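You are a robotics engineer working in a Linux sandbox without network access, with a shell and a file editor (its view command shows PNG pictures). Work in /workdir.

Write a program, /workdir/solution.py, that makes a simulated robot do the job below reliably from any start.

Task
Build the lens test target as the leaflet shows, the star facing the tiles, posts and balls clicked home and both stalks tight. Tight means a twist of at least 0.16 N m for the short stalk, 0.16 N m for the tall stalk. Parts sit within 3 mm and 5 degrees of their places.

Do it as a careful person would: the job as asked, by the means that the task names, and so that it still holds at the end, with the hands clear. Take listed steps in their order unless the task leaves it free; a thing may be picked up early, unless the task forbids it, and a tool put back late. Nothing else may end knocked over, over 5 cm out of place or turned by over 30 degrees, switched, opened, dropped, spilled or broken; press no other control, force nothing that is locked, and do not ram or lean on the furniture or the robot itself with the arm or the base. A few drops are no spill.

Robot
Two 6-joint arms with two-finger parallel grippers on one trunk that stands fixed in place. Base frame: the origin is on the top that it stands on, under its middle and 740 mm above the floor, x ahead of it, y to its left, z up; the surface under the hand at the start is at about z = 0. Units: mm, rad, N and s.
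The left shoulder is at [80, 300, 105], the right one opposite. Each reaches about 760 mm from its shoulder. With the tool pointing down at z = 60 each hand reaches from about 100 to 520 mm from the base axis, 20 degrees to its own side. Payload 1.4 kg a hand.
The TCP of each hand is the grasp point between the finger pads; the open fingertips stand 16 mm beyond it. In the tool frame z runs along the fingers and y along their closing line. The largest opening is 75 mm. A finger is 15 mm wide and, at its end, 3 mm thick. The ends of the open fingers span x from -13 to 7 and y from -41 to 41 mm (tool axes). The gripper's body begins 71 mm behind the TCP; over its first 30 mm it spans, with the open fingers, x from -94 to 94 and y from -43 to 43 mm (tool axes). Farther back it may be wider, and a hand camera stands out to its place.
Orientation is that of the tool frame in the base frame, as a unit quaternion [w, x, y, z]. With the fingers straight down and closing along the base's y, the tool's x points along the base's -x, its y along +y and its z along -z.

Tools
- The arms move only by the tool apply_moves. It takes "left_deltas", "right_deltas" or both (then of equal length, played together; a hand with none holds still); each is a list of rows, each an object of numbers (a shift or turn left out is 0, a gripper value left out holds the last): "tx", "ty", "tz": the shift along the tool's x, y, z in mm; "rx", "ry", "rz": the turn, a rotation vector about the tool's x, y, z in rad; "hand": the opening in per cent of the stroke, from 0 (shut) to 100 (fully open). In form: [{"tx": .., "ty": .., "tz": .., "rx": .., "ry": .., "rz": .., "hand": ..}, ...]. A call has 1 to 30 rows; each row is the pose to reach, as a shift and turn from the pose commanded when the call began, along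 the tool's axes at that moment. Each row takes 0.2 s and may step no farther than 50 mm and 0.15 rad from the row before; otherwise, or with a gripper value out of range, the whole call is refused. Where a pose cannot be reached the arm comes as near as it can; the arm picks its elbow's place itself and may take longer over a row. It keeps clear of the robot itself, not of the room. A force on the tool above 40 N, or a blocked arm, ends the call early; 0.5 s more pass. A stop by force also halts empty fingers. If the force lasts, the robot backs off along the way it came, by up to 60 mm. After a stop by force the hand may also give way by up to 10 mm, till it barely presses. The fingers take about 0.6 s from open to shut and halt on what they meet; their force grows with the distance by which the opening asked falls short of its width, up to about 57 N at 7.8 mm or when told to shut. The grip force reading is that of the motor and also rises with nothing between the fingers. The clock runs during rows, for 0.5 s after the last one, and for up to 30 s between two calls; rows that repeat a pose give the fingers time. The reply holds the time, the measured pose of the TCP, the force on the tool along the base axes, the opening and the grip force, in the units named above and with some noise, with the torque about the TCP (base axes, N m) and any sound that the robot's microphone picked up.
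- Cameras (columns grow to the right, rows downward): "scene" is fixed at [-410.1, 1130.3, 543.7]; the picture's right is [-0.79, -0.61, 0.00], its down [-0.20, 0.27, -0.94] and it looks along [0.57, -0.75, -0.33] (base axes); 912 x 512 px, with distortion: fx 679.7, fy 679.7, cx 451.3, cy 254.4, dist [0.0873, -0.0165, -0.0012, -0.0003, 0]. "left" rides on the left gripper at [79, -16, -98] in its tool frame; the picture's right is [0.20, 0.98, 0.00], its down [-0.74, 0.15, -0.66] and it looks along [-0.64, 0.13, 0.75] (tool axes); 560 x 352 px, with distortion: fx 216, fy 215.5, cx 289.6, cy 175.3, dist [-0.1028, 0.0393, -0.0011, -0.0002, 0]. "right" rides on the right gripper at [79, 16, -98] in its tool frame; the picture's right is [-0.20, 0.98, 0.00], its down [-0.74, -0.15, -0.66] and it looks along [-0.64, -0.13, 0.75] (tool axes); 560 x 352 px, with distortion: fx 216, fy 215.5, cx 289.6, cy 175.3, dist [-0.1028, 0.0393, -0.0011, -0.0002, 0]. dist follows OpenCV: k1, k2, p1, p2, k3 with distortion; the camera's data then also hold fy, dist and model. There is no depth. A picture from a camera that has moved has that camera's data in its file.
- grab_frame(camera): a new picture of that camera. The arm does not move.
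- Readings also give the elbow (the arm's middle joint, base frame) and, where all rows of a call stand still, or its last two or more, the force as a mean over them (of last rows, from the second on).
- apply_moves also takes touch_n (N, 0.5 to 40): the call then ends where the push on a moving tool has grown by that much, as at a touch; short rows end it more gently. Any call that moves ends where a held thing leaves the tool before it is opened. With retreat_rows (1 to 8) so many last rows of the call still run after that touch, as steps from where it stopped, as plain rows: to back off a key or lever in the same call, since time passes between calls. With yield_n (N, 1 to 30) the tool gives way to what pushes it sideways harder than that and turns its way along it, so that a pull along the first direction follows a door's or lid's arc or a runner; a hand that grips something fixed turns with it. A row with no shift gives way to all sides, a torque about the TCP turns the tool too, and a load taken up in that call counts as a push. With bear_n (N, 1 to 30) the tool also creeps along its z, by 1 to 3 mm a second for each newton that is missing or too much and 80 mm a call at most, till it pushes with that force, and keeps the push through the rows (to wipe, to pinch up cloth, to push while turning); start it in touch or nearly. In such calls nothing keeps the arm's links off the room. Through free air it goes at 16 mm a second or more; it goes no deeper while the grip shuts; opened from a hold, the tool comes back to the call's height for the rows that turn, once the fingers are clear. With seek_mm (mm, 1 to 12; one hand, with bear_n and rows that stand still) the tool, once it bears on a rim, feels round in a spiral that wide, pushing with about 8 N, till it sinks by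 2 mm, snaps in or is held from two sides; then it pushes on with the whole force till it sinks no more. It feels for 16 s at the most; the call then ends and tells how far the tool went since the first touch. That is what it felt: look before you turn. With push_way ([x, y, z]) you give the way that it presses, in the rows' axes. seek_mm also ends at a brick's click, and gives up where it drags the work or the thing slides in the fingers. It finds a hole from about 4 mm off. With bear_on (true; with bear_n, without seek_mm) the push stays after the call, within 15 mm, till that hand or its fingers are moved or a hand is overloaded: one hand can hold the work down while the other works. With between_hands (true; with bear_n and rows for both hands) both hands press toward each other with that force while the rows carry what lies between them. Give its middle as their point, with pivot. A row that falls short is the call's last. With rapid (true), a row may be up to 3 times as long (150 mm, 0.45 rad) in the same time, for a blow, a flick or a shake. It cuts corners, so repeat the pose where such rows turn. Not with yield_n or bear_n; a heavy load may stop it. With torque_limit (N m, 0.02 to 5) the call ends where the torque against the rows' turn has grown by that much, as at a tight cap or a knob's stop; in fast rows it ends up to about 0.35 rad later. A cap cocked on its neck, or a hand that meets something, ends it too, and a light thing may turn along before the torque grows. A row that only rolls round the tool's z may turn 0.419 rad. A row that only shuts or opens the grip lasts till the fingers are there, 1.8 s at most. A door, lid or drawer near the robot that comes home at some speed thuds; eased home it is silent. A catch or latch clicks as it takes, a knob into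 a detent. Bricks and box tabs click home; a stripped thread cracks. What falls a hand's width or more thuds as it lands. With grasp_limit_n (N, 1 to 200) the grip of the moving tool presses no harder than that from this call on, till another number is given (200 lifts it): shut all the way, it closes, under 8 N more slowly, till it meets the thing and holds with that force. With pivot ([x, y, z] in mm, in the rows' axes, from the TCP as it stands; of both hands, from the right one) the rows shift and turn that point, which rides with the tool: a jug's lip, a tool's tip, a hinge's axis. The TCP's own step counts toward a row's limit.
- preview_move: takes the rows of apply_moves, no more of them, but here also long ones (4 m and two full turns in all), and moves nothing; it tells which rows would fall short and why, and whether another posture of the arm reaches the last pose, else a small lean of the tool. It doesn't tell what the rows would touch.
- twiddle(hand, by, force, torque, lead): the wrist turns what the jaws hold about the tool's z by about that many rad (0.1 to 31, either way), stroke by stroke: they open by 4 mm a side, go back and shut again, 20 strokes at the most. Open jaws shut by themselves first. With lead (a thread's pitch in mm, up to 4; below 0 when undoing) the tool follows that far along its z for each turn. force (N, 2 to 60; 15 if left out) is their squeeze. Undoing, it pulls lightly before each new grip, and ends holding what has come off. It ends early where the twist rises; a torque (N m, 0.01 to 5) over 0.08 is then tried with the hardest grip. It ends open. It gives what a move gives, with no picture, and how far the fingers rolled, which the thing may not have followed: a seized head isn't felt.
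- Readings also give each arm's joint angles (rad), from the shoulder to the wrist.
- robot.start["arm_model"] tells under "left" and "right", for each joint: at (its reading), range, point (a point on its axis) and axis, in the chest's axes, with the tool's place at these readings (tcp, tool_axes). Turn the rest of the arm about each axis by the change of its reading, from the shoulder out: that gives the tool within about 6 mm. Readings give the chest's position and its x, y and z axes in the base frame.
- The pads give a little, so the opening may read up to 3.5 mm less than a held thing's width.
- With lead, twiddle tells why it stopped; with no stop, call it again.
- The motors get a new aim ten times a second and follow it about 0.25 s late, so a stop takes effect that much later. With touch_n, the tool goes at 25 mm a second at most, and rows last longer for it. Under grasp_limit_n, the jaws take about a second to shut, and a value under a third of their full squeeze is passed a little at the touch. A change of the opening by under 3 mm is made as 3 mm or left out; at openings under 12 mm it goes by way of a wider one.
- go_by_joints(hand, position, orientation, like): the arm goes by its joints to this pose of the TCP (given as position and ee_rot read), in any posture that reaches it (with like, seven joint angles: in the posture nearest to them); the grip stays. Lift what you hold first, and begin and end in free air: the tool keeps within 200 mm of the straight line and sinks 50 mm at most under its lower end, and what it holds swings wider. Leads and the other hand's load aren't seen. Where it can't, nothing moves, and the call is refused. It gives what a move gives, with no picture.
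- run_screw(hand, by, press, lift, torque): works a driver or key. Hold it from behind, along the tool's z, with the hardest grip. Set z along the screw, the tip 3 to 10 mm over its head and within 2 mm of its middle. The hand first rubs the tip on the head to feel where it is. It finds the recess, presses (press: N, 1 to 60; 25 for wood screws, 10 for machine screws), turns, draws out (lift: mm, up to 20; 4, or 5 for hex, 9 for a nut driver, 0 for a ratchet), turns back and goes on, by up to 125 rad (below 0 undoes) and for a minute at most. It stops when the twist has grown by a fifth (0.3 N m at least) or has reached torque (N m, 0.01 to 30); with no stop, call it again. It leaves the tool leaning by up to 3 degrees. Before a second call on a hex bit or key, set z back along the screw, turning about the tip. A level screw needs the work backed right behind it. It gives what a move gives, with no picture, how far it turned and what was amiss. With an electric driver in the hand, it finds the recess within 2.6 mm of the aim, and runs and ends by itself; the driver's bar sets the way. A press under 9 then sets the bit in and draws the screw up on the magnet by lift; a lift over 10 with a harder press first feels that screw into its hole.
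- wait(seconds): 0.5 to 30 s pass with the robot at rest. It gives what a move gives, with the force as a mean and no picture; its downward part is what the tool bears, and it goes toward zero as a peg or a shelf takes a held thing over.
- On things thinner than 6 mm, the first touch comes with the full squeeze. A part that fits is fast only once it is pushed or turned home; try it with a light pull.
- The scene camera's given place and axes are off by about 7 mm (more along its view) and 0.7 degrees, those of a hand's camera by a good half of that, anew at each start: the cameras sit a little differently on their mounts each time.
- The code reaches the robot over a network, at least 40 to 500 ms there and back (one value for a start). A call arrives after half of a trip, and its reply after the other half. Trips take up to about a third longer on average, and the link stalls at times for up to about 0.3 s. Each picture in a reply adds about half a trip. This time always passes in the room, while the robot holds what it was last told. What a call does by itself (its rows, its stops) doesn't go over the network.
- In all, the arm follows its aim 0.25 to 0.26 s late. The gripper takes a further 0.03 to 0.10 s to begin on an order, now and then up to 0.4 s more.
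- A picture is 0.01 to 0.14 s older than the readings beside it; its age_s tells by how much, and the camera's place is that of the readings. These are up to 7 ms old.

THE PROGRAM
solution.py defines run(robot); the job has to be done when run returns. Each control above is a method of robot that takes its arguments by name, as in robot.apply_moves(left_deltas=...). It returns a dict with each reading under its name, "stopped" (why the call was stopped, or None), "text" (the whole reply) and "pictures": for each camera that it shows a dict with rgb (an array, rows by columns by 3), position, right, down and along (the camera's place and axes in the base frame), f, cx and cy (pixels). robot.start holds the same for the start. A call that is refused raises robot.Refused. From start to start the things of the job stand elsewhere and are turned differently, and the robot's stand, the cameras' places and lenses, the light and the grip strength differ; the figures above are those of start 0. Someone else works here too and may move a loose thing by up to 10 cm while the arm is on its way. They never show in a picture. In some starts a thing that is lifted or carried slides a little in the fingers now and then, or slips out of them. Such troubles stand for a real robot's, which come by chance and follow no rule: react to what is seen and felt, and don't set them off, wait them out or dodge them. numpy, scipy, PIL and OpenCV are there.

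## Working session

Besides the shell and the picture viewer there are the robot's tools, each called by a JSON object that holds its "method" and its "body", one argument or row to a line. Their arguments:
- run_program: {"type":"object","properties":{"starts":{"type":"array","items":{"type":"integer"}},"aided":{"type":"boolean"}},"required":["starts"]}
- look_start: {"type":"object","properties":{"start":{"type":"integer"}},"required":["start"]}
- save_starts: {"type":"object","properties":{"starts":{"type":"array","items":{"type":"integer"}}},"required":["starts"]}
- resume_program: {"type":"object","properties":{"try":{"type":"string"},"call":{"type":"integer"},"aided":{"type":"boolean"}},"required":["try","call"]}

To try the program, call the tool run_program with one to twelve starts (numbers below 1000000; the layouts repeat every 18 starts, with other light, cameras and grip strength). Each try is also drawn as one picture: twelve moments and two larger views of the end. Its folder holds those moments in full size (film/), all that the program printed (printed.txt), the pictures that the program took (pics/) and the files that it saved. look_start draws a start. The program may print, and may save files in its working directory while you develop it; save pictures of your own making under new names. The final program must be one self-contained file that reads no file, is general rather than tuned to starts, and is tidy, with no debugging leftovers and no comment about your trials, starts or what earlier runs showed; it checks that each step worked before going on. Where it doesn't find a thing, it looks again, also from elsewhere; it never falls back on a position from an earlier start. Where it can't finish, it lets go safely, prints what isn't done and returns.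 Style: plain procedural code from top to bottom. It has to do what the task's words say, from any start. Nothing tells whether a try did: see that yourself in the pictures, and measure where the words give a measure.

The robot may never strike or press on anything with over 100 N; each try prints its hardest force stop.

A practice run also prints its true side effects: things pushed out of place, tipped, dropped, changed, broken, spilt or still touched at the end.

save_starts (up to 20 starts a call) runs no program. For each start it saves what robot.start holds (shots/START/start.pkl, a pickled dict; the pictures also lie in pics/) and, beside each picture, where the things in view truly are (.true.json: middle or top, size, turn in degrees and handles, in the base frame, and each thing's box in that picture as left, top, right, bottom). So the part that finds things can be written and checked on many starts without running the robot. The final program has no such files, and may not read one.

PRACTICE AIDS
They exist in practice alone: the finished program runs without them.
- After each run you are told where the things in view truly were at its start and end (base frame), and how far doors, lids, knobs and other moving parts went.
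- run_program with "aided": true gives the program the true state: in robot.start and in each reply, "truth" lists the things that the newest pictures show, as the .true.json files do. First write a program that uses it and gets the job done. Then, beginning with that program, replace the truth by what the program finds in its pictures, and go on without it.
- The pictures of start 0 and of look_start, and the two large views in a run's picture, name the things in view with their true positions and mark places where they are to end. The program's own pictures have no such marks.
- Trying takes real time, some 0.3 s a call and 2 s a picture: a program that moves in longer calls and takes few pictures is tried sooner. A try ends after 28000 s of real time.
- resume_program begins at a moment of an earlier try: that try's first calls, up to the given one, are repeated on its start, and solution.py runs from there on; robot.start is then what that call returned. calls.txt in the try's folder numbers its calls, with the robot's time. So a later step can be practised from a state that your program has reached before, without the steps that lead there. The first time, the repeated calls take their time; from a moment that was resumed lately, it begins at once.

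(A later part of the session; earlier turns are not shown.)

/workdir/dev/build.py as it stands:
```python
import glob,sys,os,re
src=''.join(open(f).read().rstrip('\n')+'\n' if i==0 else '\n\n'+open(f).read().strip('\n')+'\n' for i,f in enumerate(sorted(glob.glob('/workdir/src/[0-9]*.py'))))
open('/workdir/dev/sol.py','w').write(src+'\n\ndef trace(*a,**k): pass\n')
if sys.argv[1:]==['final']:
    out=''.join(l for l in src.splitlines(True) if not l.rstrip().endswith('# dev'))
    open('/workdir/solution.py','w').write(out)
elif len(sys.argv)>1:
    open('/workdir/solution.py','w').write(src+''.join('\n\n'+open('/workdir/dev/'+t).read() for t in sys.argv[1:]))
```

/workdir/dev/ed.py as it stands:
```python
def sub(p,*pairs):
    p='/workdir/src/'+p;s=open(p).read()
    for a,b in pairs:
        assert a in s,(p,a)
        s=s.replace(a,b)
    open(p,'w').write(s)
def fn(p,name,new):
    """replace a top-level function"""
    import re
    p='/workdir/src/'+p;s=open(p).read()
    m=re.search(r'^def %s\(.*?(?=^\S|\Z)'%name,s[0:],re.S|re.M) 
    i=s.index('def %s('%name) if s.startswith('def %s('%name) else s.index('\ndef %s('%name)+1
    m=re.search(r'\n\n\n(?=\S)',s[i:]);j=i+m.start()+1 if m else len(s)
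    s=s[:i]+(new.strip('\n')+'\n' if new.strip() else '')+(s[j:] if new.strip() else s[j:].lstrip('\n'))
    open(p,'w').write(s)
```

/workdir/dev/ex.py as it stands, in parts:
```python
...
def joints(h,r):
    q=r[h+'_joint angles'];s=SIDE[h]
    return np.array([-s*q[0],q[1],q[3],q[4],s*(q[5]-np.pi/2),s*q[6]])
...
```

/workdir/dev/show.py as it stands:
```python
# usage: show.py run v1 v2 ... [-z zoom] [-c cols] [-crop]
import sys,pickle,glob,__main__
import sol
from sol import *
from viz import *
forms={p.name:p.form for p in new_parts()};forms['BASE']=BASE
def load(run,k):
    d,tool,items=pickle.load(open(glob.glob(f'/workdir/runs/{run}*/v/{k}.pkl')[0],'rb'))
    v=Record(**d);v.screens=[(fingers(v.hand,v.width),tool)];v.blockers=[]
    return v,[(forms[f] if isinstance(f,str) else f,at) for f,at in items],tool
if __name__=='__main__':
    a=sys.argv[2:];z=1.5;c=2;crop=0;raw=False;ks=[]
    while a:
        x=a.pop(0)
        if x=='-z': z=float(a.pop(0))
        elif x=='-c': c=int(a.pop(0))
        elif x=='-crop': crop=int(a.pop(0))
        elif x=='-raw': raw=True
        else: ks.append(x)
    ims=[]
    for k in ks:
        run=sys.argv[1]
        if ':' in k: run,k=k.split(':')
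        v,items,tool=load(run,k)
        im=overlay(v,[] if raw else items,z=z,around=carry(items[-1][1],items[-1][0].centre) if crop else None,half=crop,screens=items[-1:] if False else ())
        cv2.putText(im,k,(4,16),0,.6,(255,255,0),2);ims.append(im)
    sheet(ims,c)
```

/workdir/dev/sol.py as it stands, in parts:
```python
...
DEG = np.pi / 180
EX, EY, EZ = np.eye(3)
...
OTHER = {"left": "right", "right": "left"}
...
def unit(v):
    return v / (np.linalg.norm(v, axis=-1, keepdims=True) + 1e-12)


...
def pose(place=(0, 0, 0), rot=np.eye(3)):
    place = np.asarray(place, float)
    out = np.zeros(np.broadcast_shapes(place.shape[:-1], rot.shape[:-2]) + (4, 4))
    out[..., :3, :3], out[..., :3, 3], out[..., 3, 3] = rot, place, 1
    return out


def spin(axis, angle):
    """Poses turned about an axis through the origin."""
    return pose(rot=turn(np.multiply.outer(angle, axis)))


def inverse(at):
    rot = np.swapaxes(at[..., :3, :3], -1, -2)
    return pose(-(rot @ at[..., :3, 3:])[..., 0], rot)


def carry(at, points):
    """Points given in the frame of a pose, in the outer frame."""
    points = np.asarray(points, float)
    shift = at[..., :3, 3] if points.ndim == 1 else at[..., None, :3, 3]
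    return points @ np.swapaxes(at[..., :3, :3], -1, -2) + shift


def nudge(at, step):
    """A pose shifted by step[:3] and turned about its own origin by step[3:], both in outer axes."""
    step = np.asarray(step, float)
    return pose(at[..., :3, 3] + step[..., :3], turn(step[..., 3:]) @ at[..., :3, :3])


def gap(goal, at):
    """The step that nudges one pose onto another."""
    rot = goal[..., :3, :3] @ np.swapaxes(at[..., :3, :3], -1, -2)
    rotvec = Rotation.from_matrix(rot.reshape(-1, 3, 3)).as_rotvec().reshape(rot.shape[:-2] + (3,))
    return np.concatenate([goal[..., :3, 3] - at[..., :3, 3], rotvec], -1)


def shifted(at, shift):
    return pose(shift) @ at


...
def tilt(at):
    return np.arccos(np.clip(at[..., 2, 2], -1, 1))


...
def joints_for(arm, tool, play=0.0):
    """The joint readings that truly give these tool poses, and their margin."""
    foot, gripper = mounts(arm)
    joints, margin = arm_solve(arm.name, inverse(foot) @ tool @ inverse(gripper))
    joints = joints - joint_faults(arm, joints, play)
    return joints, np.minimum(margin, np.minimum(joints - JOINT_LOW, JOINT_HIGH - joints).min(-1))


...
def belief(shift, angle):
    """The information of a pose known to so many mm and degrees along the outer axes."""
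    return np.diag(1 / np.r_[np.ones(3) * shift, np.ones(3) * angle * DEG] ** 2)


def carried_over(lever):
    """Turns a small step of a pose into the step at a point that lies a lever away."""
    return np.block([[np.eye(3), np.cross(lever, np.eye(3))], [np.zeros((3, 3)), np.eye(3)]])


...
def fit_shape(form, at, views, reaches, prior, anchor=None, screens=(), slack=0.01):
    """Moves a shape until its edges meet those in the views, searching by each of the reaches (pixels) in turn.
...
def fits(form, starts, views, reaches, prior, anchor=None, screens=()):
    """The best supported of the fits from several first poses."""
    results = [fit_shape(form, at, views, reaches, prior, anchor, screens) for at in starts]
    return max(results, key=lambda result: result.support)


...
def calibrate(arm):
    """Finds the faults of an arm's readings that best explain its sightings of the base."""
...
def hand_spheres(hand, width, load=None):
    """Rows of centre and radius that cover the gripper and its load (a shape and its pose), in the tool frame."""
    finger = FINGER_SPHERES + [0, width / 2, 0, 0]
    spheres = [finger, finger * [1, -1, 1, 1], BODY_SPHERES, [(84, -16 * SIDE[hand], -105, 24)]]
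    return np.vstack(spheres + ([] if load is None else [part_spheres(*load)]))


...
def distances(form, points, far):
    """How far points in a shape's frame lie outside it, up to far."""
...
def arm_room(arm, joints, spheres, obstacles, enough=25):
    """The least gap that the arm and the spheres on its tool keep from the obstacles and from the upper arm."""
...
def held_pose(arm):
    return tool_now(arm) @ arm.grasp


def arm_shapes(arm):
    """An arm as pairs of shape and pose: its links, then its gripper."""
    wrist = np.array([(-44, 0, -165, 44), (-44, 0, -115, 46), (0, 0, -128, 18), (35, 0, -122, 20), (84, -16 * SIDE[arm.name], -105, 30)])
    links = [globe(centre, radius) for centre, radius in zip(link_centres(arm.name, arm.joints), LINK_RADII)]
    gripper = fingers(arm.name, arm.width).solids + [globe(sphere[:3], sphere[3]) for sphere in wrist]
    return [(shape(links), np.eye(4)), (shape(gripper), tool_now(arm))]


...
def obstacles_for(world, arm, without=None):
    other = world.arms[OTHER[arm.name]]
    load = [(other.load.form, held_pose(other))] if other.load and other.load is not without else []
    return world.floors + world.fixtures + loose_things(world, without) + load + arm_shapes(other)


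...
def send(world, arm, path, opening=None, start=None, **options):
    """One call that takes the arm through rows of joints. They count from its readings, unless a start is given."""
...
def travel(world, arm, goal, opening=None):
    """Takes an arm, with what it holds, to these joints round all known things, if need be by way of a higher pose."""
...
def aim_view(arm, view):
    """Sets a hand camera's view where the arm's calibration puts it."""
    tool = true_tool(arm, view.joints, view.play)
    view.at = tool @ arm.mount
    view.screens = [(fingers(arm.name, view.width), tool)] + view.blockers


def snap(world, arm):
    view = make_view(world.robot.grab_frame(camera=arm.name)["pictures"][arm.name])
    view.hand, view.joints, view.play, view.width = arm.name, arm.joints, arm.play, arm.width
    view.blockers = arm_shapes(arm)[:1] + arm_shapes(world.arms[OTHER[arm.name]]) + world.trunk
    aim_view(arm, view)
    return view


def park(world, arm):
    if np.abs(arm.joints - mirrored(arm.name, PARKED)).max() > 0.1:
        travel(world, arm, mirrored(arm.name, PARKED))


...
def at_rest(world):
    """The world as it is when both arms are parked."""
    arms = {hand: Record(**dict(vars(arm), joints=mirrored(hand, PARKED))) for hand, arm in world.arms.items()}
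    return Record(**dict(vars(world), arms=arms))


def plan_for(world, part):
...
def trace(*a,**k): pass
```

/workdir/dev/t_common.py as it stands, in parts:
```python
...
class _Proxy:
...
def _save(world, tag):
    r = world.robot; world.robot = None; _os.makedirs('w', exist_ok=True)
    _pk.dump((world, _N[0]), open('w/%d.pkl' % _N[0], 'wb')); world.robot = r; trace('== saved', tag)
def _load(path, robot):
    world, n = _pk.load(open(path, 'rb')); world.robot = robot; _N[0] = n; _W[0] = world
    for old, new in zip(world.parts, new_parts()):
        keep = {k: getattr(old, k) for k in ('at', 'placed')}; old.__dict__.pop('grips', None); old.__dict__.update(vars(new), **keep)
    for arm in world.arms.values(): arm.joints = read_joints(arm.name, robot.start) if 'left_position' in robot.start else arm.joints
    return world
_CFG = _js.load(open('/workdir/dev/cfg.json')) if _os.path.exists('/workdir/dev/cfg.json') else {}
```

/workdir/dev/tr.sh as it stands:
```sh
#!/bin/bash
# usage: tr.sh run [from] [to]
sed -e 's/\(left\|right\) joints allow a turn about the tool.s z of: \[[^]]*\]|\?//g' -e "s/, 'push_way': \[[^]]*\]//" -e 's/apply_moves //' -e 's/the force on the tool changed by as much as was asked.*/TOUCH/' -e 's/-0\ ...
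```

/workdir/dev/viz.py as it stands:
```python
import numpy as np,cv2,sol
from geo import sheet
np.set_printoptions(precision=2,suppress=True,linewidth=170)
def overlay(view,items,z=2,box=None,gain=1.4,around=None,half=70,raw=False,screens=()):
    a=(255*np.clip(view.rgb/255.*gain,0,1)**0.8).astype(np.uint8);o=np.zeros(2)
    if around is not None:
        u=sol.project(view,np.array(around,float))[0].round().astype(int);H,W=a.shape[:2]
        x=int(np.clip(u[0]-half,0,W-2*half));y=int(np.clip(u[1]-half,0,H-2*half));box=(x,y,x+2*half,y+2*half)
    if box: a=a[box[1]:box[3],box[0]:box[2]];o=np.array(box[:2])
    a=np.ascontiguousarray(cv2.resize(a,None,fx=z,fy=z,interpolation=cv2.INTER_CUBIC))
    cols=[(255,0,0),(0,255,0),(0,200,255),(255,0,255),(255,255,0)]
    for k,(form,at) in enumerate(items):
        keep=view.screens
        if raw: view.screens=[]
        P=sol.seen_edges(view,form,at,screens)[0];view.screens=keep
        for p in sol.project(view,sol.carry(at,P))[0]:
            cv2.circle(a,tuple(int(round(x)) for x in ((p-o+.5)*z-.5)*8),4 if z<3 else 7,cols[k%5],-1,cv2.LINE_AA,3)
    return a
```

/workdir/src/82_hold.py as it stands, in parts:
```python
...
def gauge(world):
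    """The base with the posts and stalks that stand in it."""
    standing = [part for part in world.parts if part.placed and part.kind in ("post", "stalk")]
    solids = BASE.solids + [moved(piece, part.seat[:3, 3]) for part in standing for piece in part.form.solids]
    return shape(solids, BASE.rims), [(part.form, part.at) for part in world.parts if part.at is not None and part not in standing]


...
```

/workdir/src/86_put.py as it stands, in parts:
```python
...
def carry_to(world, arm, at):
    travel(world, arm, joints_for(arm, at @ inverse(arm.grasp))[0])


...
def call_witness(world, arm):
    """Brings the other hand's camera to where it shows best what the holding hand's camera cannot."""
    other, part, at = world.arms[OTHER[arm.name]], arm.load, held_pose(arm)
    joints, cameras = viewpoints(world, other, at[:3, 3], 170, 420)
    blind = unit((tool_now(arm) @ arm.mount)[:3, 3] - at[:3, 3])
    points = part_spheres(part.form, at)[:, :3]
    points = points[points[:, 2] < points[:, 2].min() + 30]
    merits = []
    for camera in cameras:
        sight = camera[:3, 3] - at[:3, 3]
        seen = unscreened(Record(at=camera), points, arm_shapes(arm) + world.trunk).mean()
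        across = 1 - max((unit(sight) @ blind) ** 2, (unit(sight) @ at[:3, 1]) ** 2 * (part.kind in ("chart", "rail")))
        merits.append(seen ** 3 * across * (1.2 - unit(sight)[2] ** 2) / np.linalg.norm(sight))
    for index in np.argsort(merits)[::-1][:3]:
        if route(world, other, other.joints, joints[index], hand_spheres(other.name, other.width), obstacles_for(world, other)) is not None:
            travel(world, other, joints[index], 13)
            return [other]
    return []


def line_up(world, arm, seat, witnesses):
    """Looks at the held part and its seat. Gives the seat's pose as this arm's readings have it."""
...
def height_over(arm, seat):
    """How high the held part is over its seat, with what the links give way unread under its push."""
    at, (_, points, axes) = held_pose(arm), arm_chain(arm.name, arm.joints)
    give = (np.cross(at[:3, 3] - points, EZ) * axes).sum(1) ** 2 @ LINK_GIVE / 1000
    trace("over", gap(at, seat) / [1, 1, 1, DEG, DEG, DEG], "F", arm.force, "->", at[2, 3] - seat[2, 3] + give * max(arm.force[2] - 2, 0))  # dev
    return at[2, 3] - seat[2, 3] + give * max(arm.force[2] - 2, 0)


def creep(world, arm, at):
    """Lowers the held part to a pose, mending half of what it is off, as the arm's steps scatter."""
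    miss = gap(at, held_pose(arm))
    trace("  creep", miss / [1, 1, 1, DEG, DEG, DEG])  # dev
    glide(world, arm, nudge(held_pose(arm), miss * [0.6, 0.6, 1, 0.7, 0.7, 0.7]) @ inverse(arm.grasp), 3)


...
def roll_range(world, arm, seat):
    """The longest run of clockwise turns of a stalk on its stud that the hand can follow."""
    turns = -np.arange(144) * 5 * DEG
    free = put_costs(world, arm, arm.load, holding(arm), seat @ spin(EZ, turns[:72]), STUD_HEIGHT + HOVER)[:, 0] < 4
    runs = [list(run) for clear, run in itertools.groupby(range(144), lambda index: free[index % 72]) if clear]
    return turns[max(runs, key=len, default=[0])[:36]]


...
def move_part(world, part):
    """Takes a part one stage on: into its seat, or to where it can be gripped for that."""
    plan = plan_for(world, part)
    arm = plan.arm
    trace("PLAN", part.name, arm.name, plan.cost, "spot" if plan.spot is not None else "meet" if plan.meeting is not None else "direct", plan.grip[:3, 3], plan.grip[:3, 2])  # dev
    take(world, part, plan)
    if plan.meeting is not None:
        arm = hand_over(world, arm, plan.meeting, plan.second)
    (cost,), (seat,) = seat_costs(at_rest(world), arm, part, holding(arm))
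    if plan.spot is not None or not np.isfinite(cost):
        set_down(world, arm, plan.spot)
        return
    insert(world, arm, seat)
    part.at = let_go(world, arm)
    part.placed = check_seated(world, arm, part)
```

```bash
cd /workdir/dev; ./tr.sh 015_start5 | grep -v "settle\|torque_limit" 
```

```text
243 == saved tall stalk
243 PLAN tall stalk right 4.54 meet [-6.7 0 9.2] [1.0 0 -0.2]
245 spot tall stalk 0.31 0.45 [-2.8 -1.8 -0.5 0.3 0.3 -1.6] <v1>
247    > {'touch_n': 12} F [0.0 0.5 2.3] w 40.60 
250 in hand 0.69 112 [0 -0.2 -1.3 1.1 1.0 1.0] free 0.70 [-0.1 -0.1 -1.4 1.4 1.4 0.9] <v2>
252 in hand 0.76 111 [0.1 0.2 0 0.2 0.1 0.1] free 0.76 [0.0 0.2 0 0.3 0.2 0.2] <v3>
254 spot tall stalk 0.52 0.80 [-1.0 1.1 1.0 0.1 0.4 -0.1] <v4>
256    > {'touch_n': 12} F [-1.4 0.4 1.6] w 29.10 
261 in hand 0.74 98 [-0.2 0.3 -0.3 0.1 0 0.2] free 0.74 [-1.0 0.5 0.2 0.3 -0.3 0.4] <v5>
266 base 0.68 363 [-0.5 0.4 -1.2 0.1 0.1 0] <v6>
266 base 0.39 422 [2.5 -1.6 -0.9 0 0 0] <v7>
266 in hand 0.62 156 [0.3 -0.5 0.3 -0.5 -0.3 0] free 0.62 [0.4 -0.5 0.3 -0.5 -0.3 0] <v8>
266 witness <v9>
267   creep [1.1 0.1 -2.2 0.1 -0.1 0]
268   creep [0.4 -0.2 -2.8 0.2 0 -0.1]
269   creep [0.4 0.1 -2.3 0.2 -0.1 0.1]
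270   creep [-0.5 1.0 -11.3 0.3 0.1 0.2]
271 over [-0.4 1.2 8.3 0.5 -0.5 -0.3] F [1.9 -2.4 18.1] -> 12.18
274 base 0.67 329 [-0.8 0.9 -0.7 0.1 0.2 0] <v10>
274 base 0.41 428 [2.6 -1.4 -1.7 -0.1 -0.1 0.1] <v11>
274 in hand 0.57 162 [1.1 -2.0 0.3 -1.6 -0.9 0] free 0.63 [0.9 -1.5 -1.5 -0.4 -0.2 0] <v12>
274 SLID
274 witness <v13>
275   creep [0.8 0.9 -1.1 0.2 -0.3 -0.2]
276   creep [0.7 0.9 -2.8 0.1 -0.3 -0.1]
277   creep [1.5 0.4 -1.4 0.1 -0.2 0.1]
278   creep [1.0 0.8 -11.7 0.2 -0.1 0.1]
279 over [0.2 0.3 6.6 0 -0.4 0] F [-0.4 -0.4 10.7] -> 8.73
281   creep [-1.2 -0.4 -2.6 -0.1 0.2 -0.1]
282   creep [0.4 -0.7 -2.6 -0.2 0 0]
283   creep [1.5 -0.5 -1.7 0 -0.4 -0.1]
284   creep [1.1 0.5 -10.1 0.1 -0.2 0.2]
285 over [-0.4 -0.5 6.6 -0.3 -0.3 -0.1] F [3.4 -2.0 13.4] -> 9.29
287   creep [0.2 1.2 -2.7 0.2 0.2 0]
288   creep [0.3 0.2 -2.4 -0.3 -0.1 0]
289   creep [1.4 -0.8 -1.2 -0.4 -0.3 0]
290   creep [-0.1 -0.4 -11.0 -0.2 0 0]
291 over [-0.3 1.4 6.5 0 -0.4 0] F [4.1 -3.4 13.1] -> 9.21
294 base 0.65 342 [-0.3 0.5 -1.3 0.1 0.1 0.2] <v14>
294 base 0.51 414 [1.6 -2.3 -1.6 -0.1 0.1 0.1] <v15>
294 in hand 0.71 160 [-0.5 0.4 1.9 -0.7 -0.3 0] free 0.71 [-0.5 0.4 1.9 -0.7 -0.3 0] <v16>
294 witness <v17>
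295   creep [0.3 0.9 -3.5 0.4 -0.2 0.4]
296   creep [1.6 -0.3 -2.5 -0.1 -0.3 0.2]
297   creep [1.6 -0.5 -1.8 -0.1 -0.3 0.2]
298   creep [-0.3 -0.2 -10.3 -0.1 0 0.3]
299 over [0 1.1 8.5 0 -0.5 0.1] F [-2.6 0.4 13.2] -> 11.23
301   creep [-0.5 -0.2 -2.6 0 0.5 -0.1]
302   creep [0.9 0.1 -1.7 -0.1 -0.3 0]
303   creep [1.3 -0.1 -1.5 -0.2 -0.4 0]
304   creep [0.3 -0.7 -11.2 0 -0.1 -0.2]
305 over [-0.7 0.6 8.6 -0.4 -0.6 0.1] F [1.9 -2.6 16.4] -> 12.03
307   creep [0.4 0.3 -1.4 -0.1 0 -0.2]
308   creep [0.2 -0.4 -3.0 -0.1 0 -0.1]
309   creep [1.5 -1.3 -1.5 -0.3 -0.4 -0.1]
310   creep [1.0 -0.6 -10.3 0.1 -0.5 0.1]
311 over [-0.3 0 8.9 -0.5 -0.3 -0.1] F [4.2 -2.4 15.2] -> 12.02
314 base 0.66 340 [-0.5 1.0 -1.3 0.2 0.1 0.1] <v18>
314 base 0.52 414 [1.7 -2.0 -1.6 -0.1 0.1 0.1] <v19>
314 in hand 0.73 159 [-0.4 0.2 2.0 -0.9 -0.3 0] free 0.73 [-0.4 0.2 2.0 -0.9 -0.3 0] <v20>
314 witness <v21>
315   creep [0.0 0.7 -3.4 0.2 0 0.1]
316   creep [0.9 -0.2 -2.0 0 -0.3 0]
317   creep [0.4 0.5 -2.6 -0.1 -0.2 0.1]
318   creep [1.1 -0.1 -9.8 -0.2 -0.2 0.1]
319 over [-0.6 0.9 8.7 0.1 -0.5 -0.2] F [2.1 -3.3 16.3] -> 12.10
321   creep [-0.3 -0.2 -2.0 0.3 -0.1 0.1]
322   creep [0.6 -0.2 -2.9 0.1 -0.2 0.1]
323   creep [0.6 0.2 -2.1 0.1 -0.1 -0.2]
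324   creep [1.2 -0.1 -10.3 0 -0.3 -0.1]
325 over [0.1 0.6 8.5 0.2 -0.7 0] F [2.5 -3.9 16.2] -> 11.93
327   creep [-0.5 1.1 -0.8 0 0 -0.1]
328   creep [1.0 -0.3 -1.9 -0.1 -0.2 -0.2]
329   creep [1.7 -0.2 -2.5 -0.2 -0.4 0.1]
330   creep [1.0 -0.2 -11.5 0 -0.1 -0.2]
331 over [-1.1 1.4 8.6 -0.1 -0.4 0] F [3.8 -3.2 15.7] -> 11.89
334 base 0.69 322 [-0.7 1.0 -0.6 0 0.1 0] <v22>
334 base 0.51 413 [1.5 -2.0 -1.6 -0.1 0.1 0.2] <v23>
334 in hand 0.74 158 [-0.2 -0.2 2.1 -1.3 -0.6 0] free 0.74 [-0.2 -0.2 2.2 -1.3 -0.6 0] <v24>
334 witness <v25>
335   creep [0 1.1 -3.6 0.2 0.2 -0.2]
336   creep [0.7 -0.2 -3.0 0.1 -0.1 0.1]
337   creep [0.5 0.1 -2.5 0 -0.1 0.1]
338   creep [1.1 -0.2 -10.6 0 -0.2 0.1]
339 over [-0.4 1.1 7.8 0.1 -0.3 -0.2] F [1.6 -1.7 16.0] -> 11.15
341   creep [-0.7 0.6 -2.1 0.1 -0.1 0.3]
342   creep [0.3 0.3 -2.2 0.1 -0.3 0.1]
343   creep [0.5 0.7 -2.0 0.1 -0.3 0.1]
344   creep [0.7 0 -9.9 0 -0.5 -0.1]
345 over [0.2 0.2 8.7 0.1 -0.7 0] F [3.5 -3.1 15.0] -> 11.84
347   creep [0.1 -0.4 -2.9 0.1 0.3 0.4]
348   creep [1.4 0.5 -2.0 0.1 -0.4 0.1]
349   creep [0.9 0.2 -2.8 0.1 -0.3 -0.1]
350   creep [0.5 0.9 -10.2 0.1 -0.3 -0.1]
351 over [-0.2 0.2 7.9 0.1 -0.8 0] F [2.9 -2.9 17.5] -> 11.64
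354 base 0.67 328 [-0.6 1.1 -0.7 0.1 0 0.1] <v26>
354 base 0.51 409 [1.5 -2.1 -1.4 -0.2 0.1 0.2] <v27>
354 in hand 0.75 160 [0.0 -0.6 2.1 -1.6 -0.8 0] free 0.75 [0.0 -0.6 2.2 -1.7 -0.9 0] <v28>
354 witness <v29>
355   creep [-0.2 -0.2 -1.6 0.2 -0.1 -0.7]
356   creep [0.2 0.5 -3.3 0.1 -0.2 0]
357   creep [0.9 -0.2 -1.3 0 -0.5 -0.1]
358   creep [0.9 -0.5 -10.4 0 -0.5 0]
359 over [-0.5 1.1 8.4 0.2 -0.8 -0.3] F [3.8 -2.6 14.5] -> 11.46
361   creep [-0.6 0.9 -2.6 -0.1 -0.1 -0.4]
362   creep [1.6 -0.2 -0.7 -0.2 -0.3 -0.2]
363   creep [0.4 0.4 -3.4 0 0 0.1]
364   creep [0.9 -1.0 -10.5 -0.2 -0.3 0.1]
365 over [-0.7 1.2 8.2 0.1 -0.5 -0.2] F [2.3 -2.2 15.6] -> 11.40
367   creep [-0.1 0 -2.4 0.3 0 0.4]
368   creep [0.6 0 -3.2 0.1 -0.2 0.2]
369   creep [1.0 -0.4 -2.4 -0.1 -0.2 0]
370   creep [0.9 0.1 -10.6 0 -0.1 0]
371 over [-0.6 0.8 8.3 0.2 -0.4 0.1] F [2.4 -2.5 15.0] -> 11.47
372 Traceback (most recent call last):
372   File "solution.py", line 1911, in run
372     move_part(world,part)
372     ~~~~~~~~~^^^^^^^^^^^^
372   File "solution.py", line 1850, in move_part
372     insert(world, arm, seat)
372     ~~~~~~^^^^^^^^^^^^^^^^^^
372   File "solution.py", line 1825, in insert
372     raise Failed(f"the {part.name} does not go in")
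372 <run_path>.Failed: the tall stalk does not go in
372 
372 == saved end
```

```bash
cd /workdir/dev; export OMP_NUM_THREADS=1; python3 show.py 015_start5 8 9 12 13 -z 4 -crop 85 -c 2; cp /tmp/a.png /tmp/b.png;  python3 show.py 015_start5 2 3 4 5 -z 4 -crop 85 -c 2 -raw
```

```text
(no output)
```

View /tmp/b.png

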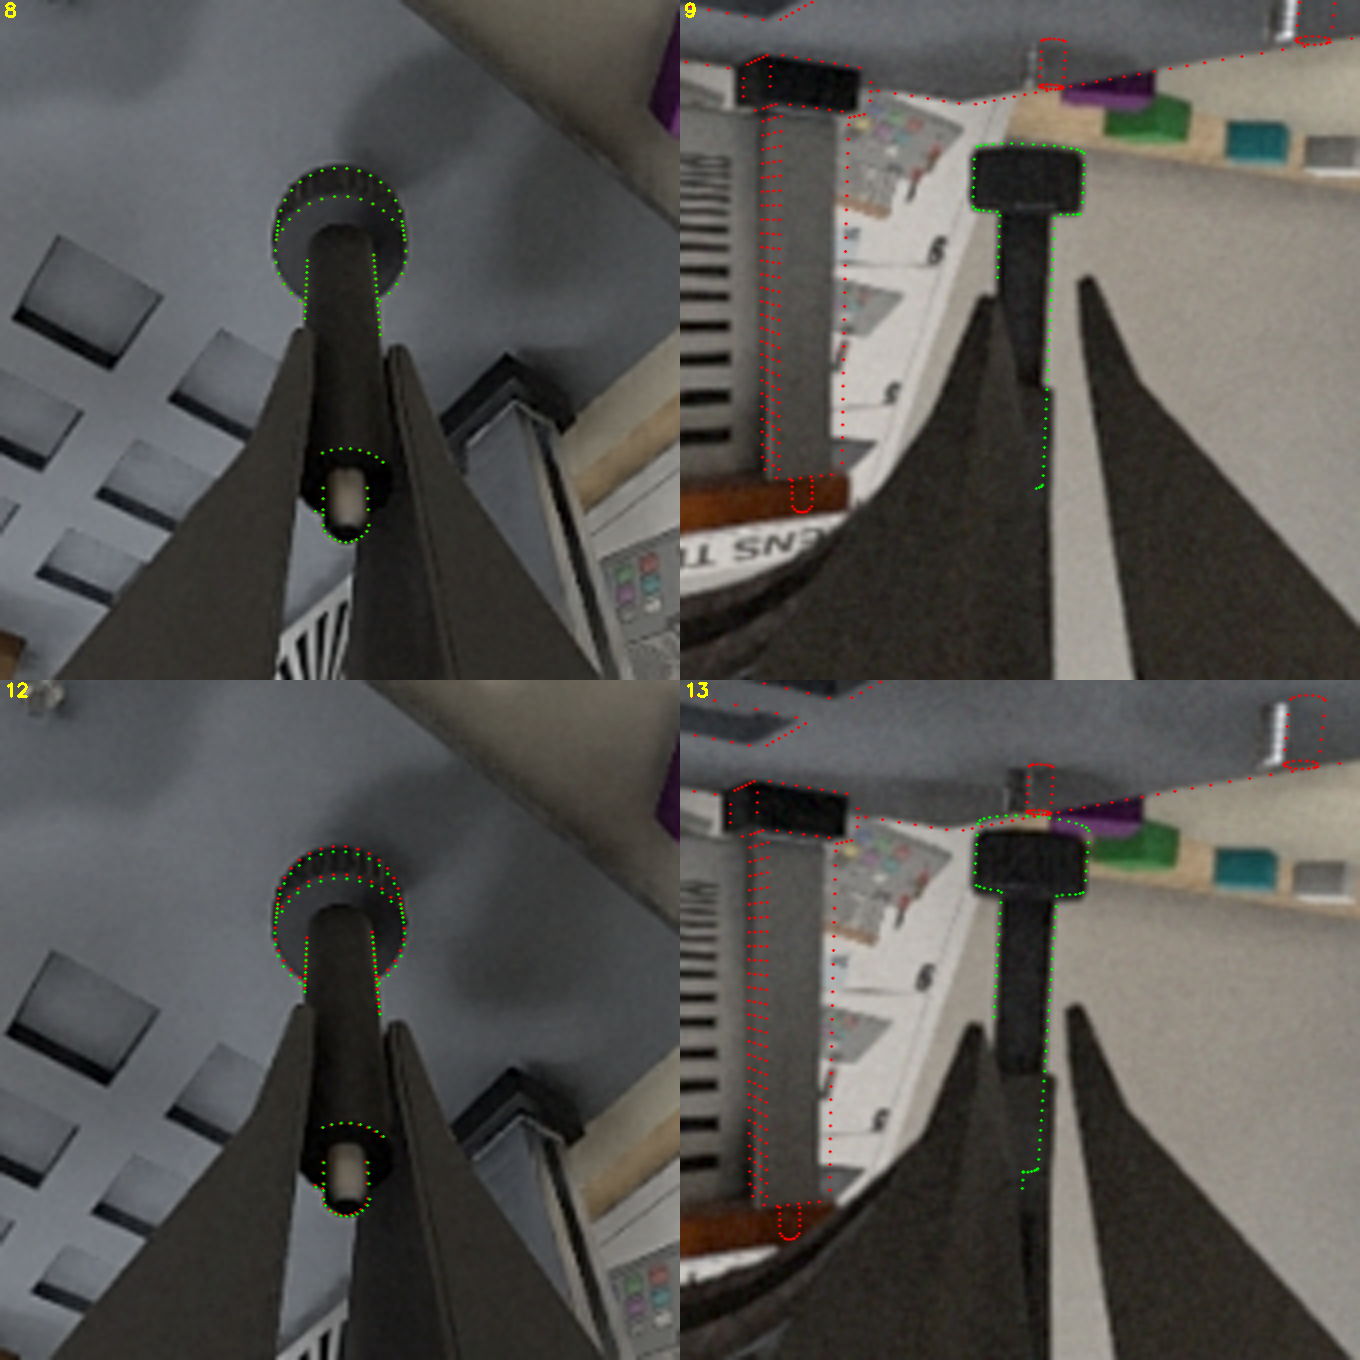

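```bash
cd /workdir/dev; export OMP_NUM_THREADS=1; python3 show.py 015_start5 13 -z 2.6 -c 1
```

```text
(no output)
```

View /tmp/a.png

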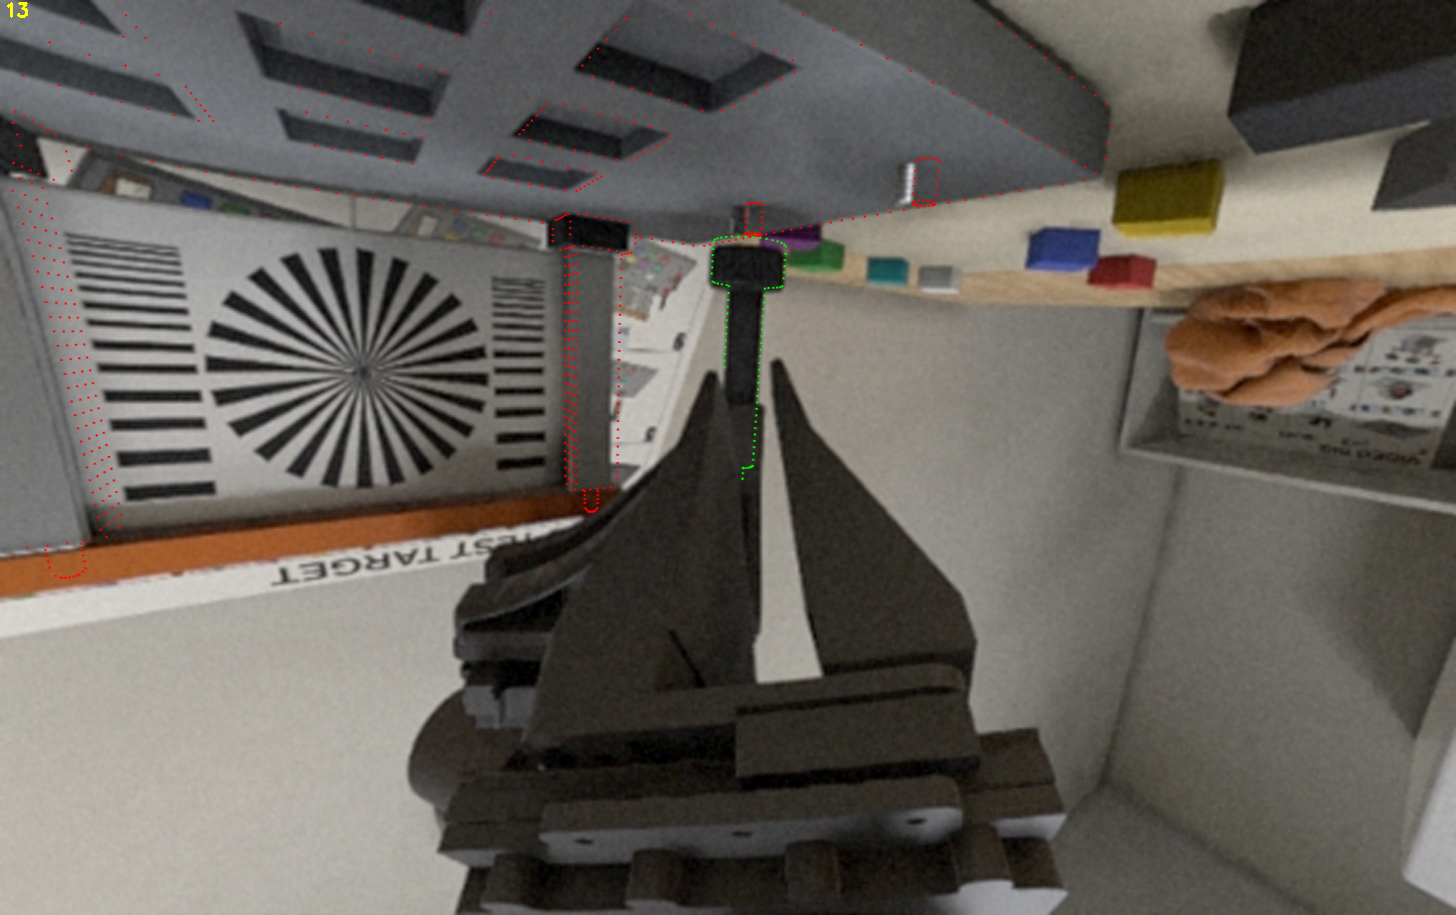

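```bash
cd /workdir/dev; export OMP_NUM_THREADS=1; python3 show.py 015_start5 1 2 3 4 -z 6 -crop 55 -c 2 -raw
```

```text
(no output)
```

View /tmp/a.png

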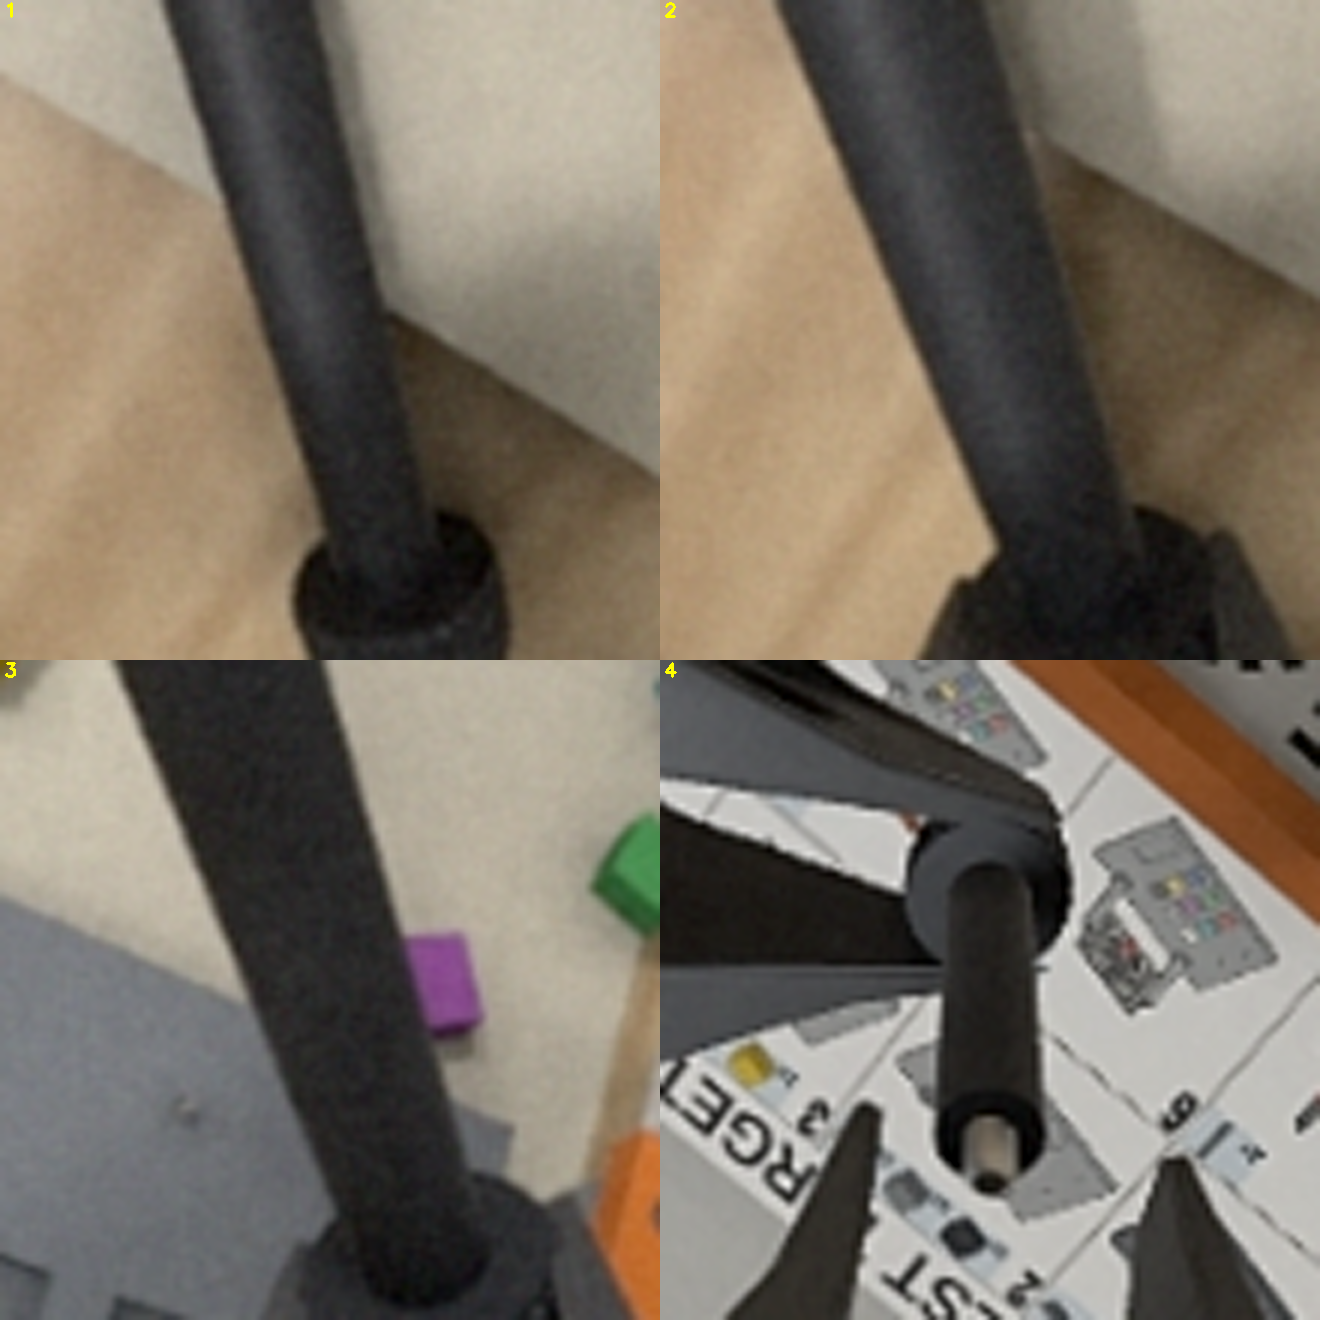

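```bash
cd /workdir/dev; export OMP_NUM_THREADS=1; python3 - <<'E'
from ed import *
fn('82_hold.py','anchor_view','''
def anchor_view(world, view):
    """Corrects a view's pose by where it shows the base, and gives that correction. The arm's calibration learns from it."""
    arm, (form, screens) = world.arms[view.hand], gauge(world)
    screens += [(one.load.form, held_pose(one)) for one in world.arms.values() if one.load]
    middle = world.base @ pose(form.centre)
    lever = carried_over(middle[:3, 3] - view.at[:3, 3])
    doubt = lever @ np.linalg.inv(belief(2, 0.5)) @ lever.T
    prior, reaches = np.linalg.inv(doubt), (6, 4, 3, 2, 2)
    result = fit_shape(form, world.base, [view], reaches, prior, None, screens)
    trace("first", result.support)  # dev
    if result.support < 0.65:
        starts = nudge(middle, world.dice.multivariate_normal(np.zeros(6), 1.5 * doubt, 10)) @ pose(-form.centre)
        result = fits(form, [result.at, *starts], [view], reaches, prior, world.base, screens)
    patch = world.base @ inverse(result.at) if result.support > 0.3 else np.eye(4)
    trace("base", result.support, result.count, gap(result.at, world.base) / [1, 1, 1, DEG, DEG, DEG], view=view, items=[(form, result.at)])  # dev
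    if result.support > 0.55 and result.count > 100 and all(np.abs(old.joints - view.joints).max() > 0.15 for old in arm.sightings):
        arm.sightings.append(Record(joints=view.joints, play=view.play, base=world.base, seen=inverse(view.at) @ result.at,
                                    noise=np.linalg.inv(result.info + belief(15, 3))))
    view.at, view.screens[0] = patch @ view.at, (view.screens[0][0], patch @ view.screens[0][1])
    return patch
''')
E
python3 build.py; cat > an0.py <<'E'
import sys,re,time
from show import *
def wload(run,n):
    w,_=pickle.load(open(f'/workdir/runs/{run}/w/{n}.pkl','rb'));return w
if __name__=='__main__':
  for run,n,vs in (('015_start5',372,[6,7,10,11,14,15,19,23,27]),):
    w=wload(run,n)
    def tr(*a,**k): print(*[np.round(x,2) if not isinstance(x,str) else x for x in a],end=' ')
    sol.trace=tr
    for k in vs:
        v,items,tool=load(run,k);arm=w.arms[v.hand];arm.joints=v.joints
        v.blockers=arm_shapes(w.arms[OTHER[v.hand]]);aim_view(arm,v)
        t=time.time();anchor_view(w,v);print(k,v.hand,round(time.time()-t,2))
E
python3 an0.py
```

```text
first 0.68 base 0.68 370 [-0.53  0.39 -1.21  0.09  0.13 -0.03] 6 left 0.05
first 0.5 base 0.63 421 [ 0.6  -4.09 -0.36 -0.09  0.1  -0.64] 7 right 0.51
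first 0.67 base 0.67 331 [-0.84  0.94 -0.74  0.11  0.2  -0.  ] 10 left 0.05
first 0.51 base 0.63 420 [ 0.52 -3.81 -1.1  -0.2   0.07 -0.56] 11 right 0.47
first 0.65 base 0.65 345 [-0.34  0.54 -1.28  0.09  0.15  0.19] 14 left 0.05
first 0.51 base 0.64 424 [ 0.15 -3.52 -1.15 -0.19  0.14 -0.54] 15 right 0.48
first 0.54 base 0.64 425 [ 0.08 -3.19 -1.11 -0.16  0.13 -0.47] 19 right 0.51
first 0.54 base 0.64 425 [-0.02 -3.17 -1.11 -0.21  0.14 -0.45] 23 right 0.5
first 0.51 base 0.63 419 [-0.04 -3.31 -0.92 -0.26  0.16 -0.38] 27 right 0.48
```

```bash
cd /workdir/dev; python3 - <<'E'
from ed import *
sub('86_put.py',('''        merits.append(seen ** 3 * across * (1.2 - unit(sight)[2] ** 2) / np.linalg.norm(sight))''','''        merits.append(seen ** 3 * across * np.interp(unit(sight)[2], (0.15, 0.4, 0.6, 1), (0.1, 1, 1, 0.2)) / np.linalg.norm(sight))'''),
('''    plan = plan_for(world, part)
''','''    for arm in world.arms.values():
        calibrate(arm)
    plan = plan_for(world, part)
'''))
E
cat > t_stalk.py <<'E'
import traceback as _tb
def run(robot):
    robot=_Proxy(robot)
    world=_load('/workdir/runs/015_start5/w/372.pkl',robot)
    arm=world.arms['left'];other=world.arms['right'];part=arm.load
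    try:
        park(world,other)
        home=arm.joints.copy()
        P=pose(world.dice.uniform((200,-100,170),(400,150,330),(6000,3)),Rotation.random(6000,random_state=world.dice).as_matrix())
        cams=P@spin(EX,0.25)@spin(EZ,world.dice.uniform(0,6.28,6000))@pose([0,0,-105])@spin(EX,-25*DEG)
        j1,m1=joints_for(arm,P@inverse(arm.grasp));j2,m2=joints_for(other,cams@inverse(other.mount))
        for k in np.argsort(-np.minimum(m1,m2))[:60]:
            sp=carry(cams[k]@inverse(other.mount),hand_spheres('right',75)[:,:3])
            if distances(part.form,carry(inverse(P[k]),sp),50).min()>20 and arm_room(other,j2[k][None],hand_spheres('right',75),obstacles_for(world,other,part)[:-2])[0]>20 and arm_room(arm,j1[k][None],hand_spheres('left',13,(part.form,arm.grasp)),obstacles_for(world,arm,part)[:-2])[0]>20: break
        travel(world,arm,j1[k]);travel(world,other,j2[k],75)
        trace('under',view=snap(world,other),items=[(part.form,held_pose(arm))])
        park(world,other)
        seat=world.base@part.seat;seat=seat@spin(EZ,roll_range(at_rest(world),arm,seat)[0])
        carry_to(world,arm,shifted(seat,22*EZ))
        wit=call_witness(world,arm)
        goal=line_up(world,arm,seat,wit)
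        for h in (18,16,14): creep(world,arm,shifted(goal,h*EZ))
        goal=line_up(world,arm,seat,wit)
        _save(world,'ready')
        for h in (13,12,9,6): creep(world,arm,shifted(goal,h*EZ));height_over(arm,goal)
        line_up(world,arm,seat,wit)
        turns=roll_range(at_rest(world),arm,goal);trace('range',turns[[0,-1]]/DEG)
        width=arm.width;height=6
        for stroke in range(10):
            rows=joints_for(arm,shifted(goal,height*EZ)@spin(EZ,turns)@inverse(arm.grasp))[0]
            for seg in np.array_split(rows,2):
                reply=send(world,arm,seg,start=arm.aim,torque_limit=0.25)
                trace('stroke',stroke,'M',np.array(reply['left_moment'])*100,reply['stopped']);height_over(arm,goal)
                if reply['stopped']: break
            if reply['stopped']: break
            send(world,arm,[arm.aim],width+9,start=arm.aim);height_over(arm,goal)
            send(world,arm,rows[::-1],start=arm.aim)
            if stroke%3==0:
              for one in world.arms.values():
                view=snap(world,one);anchor_view(world,view)
                result=fit_shape(part.form,shifted(seat,9*EZ),[view],(6,4,3,2),belief((1,1,5),2))
                trace('stalk',result.support,gap(result.at,seat)[:3],tilt(result.at)/DEG,view=view,items=[(part.form,result.at)])
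            send(world,arm,[arm.aim],0,start=arm.aim);height=8
    except Exception:
        trace(_tb.format_exc().replace('\n','\n%d '%_N[0]))
    _save(world,'end')
E
python3 build.py t_common.py t_stalk.py
```

```text
(no output)
```

{"method": "resume_program", "body": {
  "try": "015_start5",
  "call": 372
}}

```text
start 5: the program ran to its end; ended at 766 s after 82 calls; force stops 0; side effects: none; picture: runs/016_start5/film.png
truly, at the start (base frame, mm): target base middle [380.0, 30.0, 24.0], turned -90.0 degrees; white tile middle [505.0, 424.0, 17.0], turned -108.0 degrees; grey tile middle [223.0, 254.0, 17.0], turned -27.0 degrees; black tile middle [238.0, 174.0, 17.0], turned 178.0 degrees; teal tile middle [513.0, 369.0, 17.0], turned 149.0 degrees; purple tile middle [443.0, 213.0, 17.0], turned -59.0 degrees; yellow tile middle [290.0, 255.0, 17.0], turned 170.0 degrees; red tile middle [363.0, 416.0, 17.0], turned 8.0 degrees; green tile middle [506.0, 288.0, 17.0], turned -105.0 degrees; blue tile middle [361.0, 329.0, 17.0], turned -133.0 degrees; star chart middle [482.0, -240.0, 59.0], turned -90.0 degrees; focus ramp middle [343.0, -325.0, 42.0], turned 88.0 degrees; grooved post middle [420.0, -170.0, 74.0], turned -90.0 degrees; grooved post middle [420.0, -235.0, 74.0], turned -90.0 degrees; short stalk middle [345.0, -170.0, 35.0], turned -90.0 degrees; mirror ball middle [275.0, -183.0, 25.0], turned 77.0 degrees
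truly, at the end (base frame, mm): target base middle [380.0, 30.0, 24.0], turned -90.0 degrees; white tile middle [505.0, 424.0, 17.0], turned -108.0 degrees; grey tile middle [223.0, 254.0, 17.0], turned -27.0 degrees; black tile middle [238.0, 174.0, 17.0], turned 178.0 degrees; teal tile middle [513.0, 369.0, 17.0], turned 149.0 degrees; purple tile middle [443.0, 213.0, 17.0], turned -59.0 degrees; yellow tile middle [290.0, 255.0, 17.0], turned 170.0 degrees; red tile middle [363.0, 416.0, 17.0], turned 8.0 degrees; green tile middle [506.0, 288.0, 17.0], turned -105.0 degrees; blue tile middle [361.0, 329.0, 17.0], turned -133.0 degrees; star chart middle [460.0, 29.0, 93.0], turned -90.0 degrees; orange rail middle [461.0, 30.0, 152.0], turned -90.0 degrees; focus ramp middle [345.0, -84.0, 55.0], turned -90.0 degrees; grooved post middle [460.0, 115.0, 94.0], turned -89.0 degrees; grooved post middle [460.0, -55.0, 94.0], turned -90.0 degrees; short stalk middle [345.0, -170.0, 35.0], turned -90.0 degrees
```

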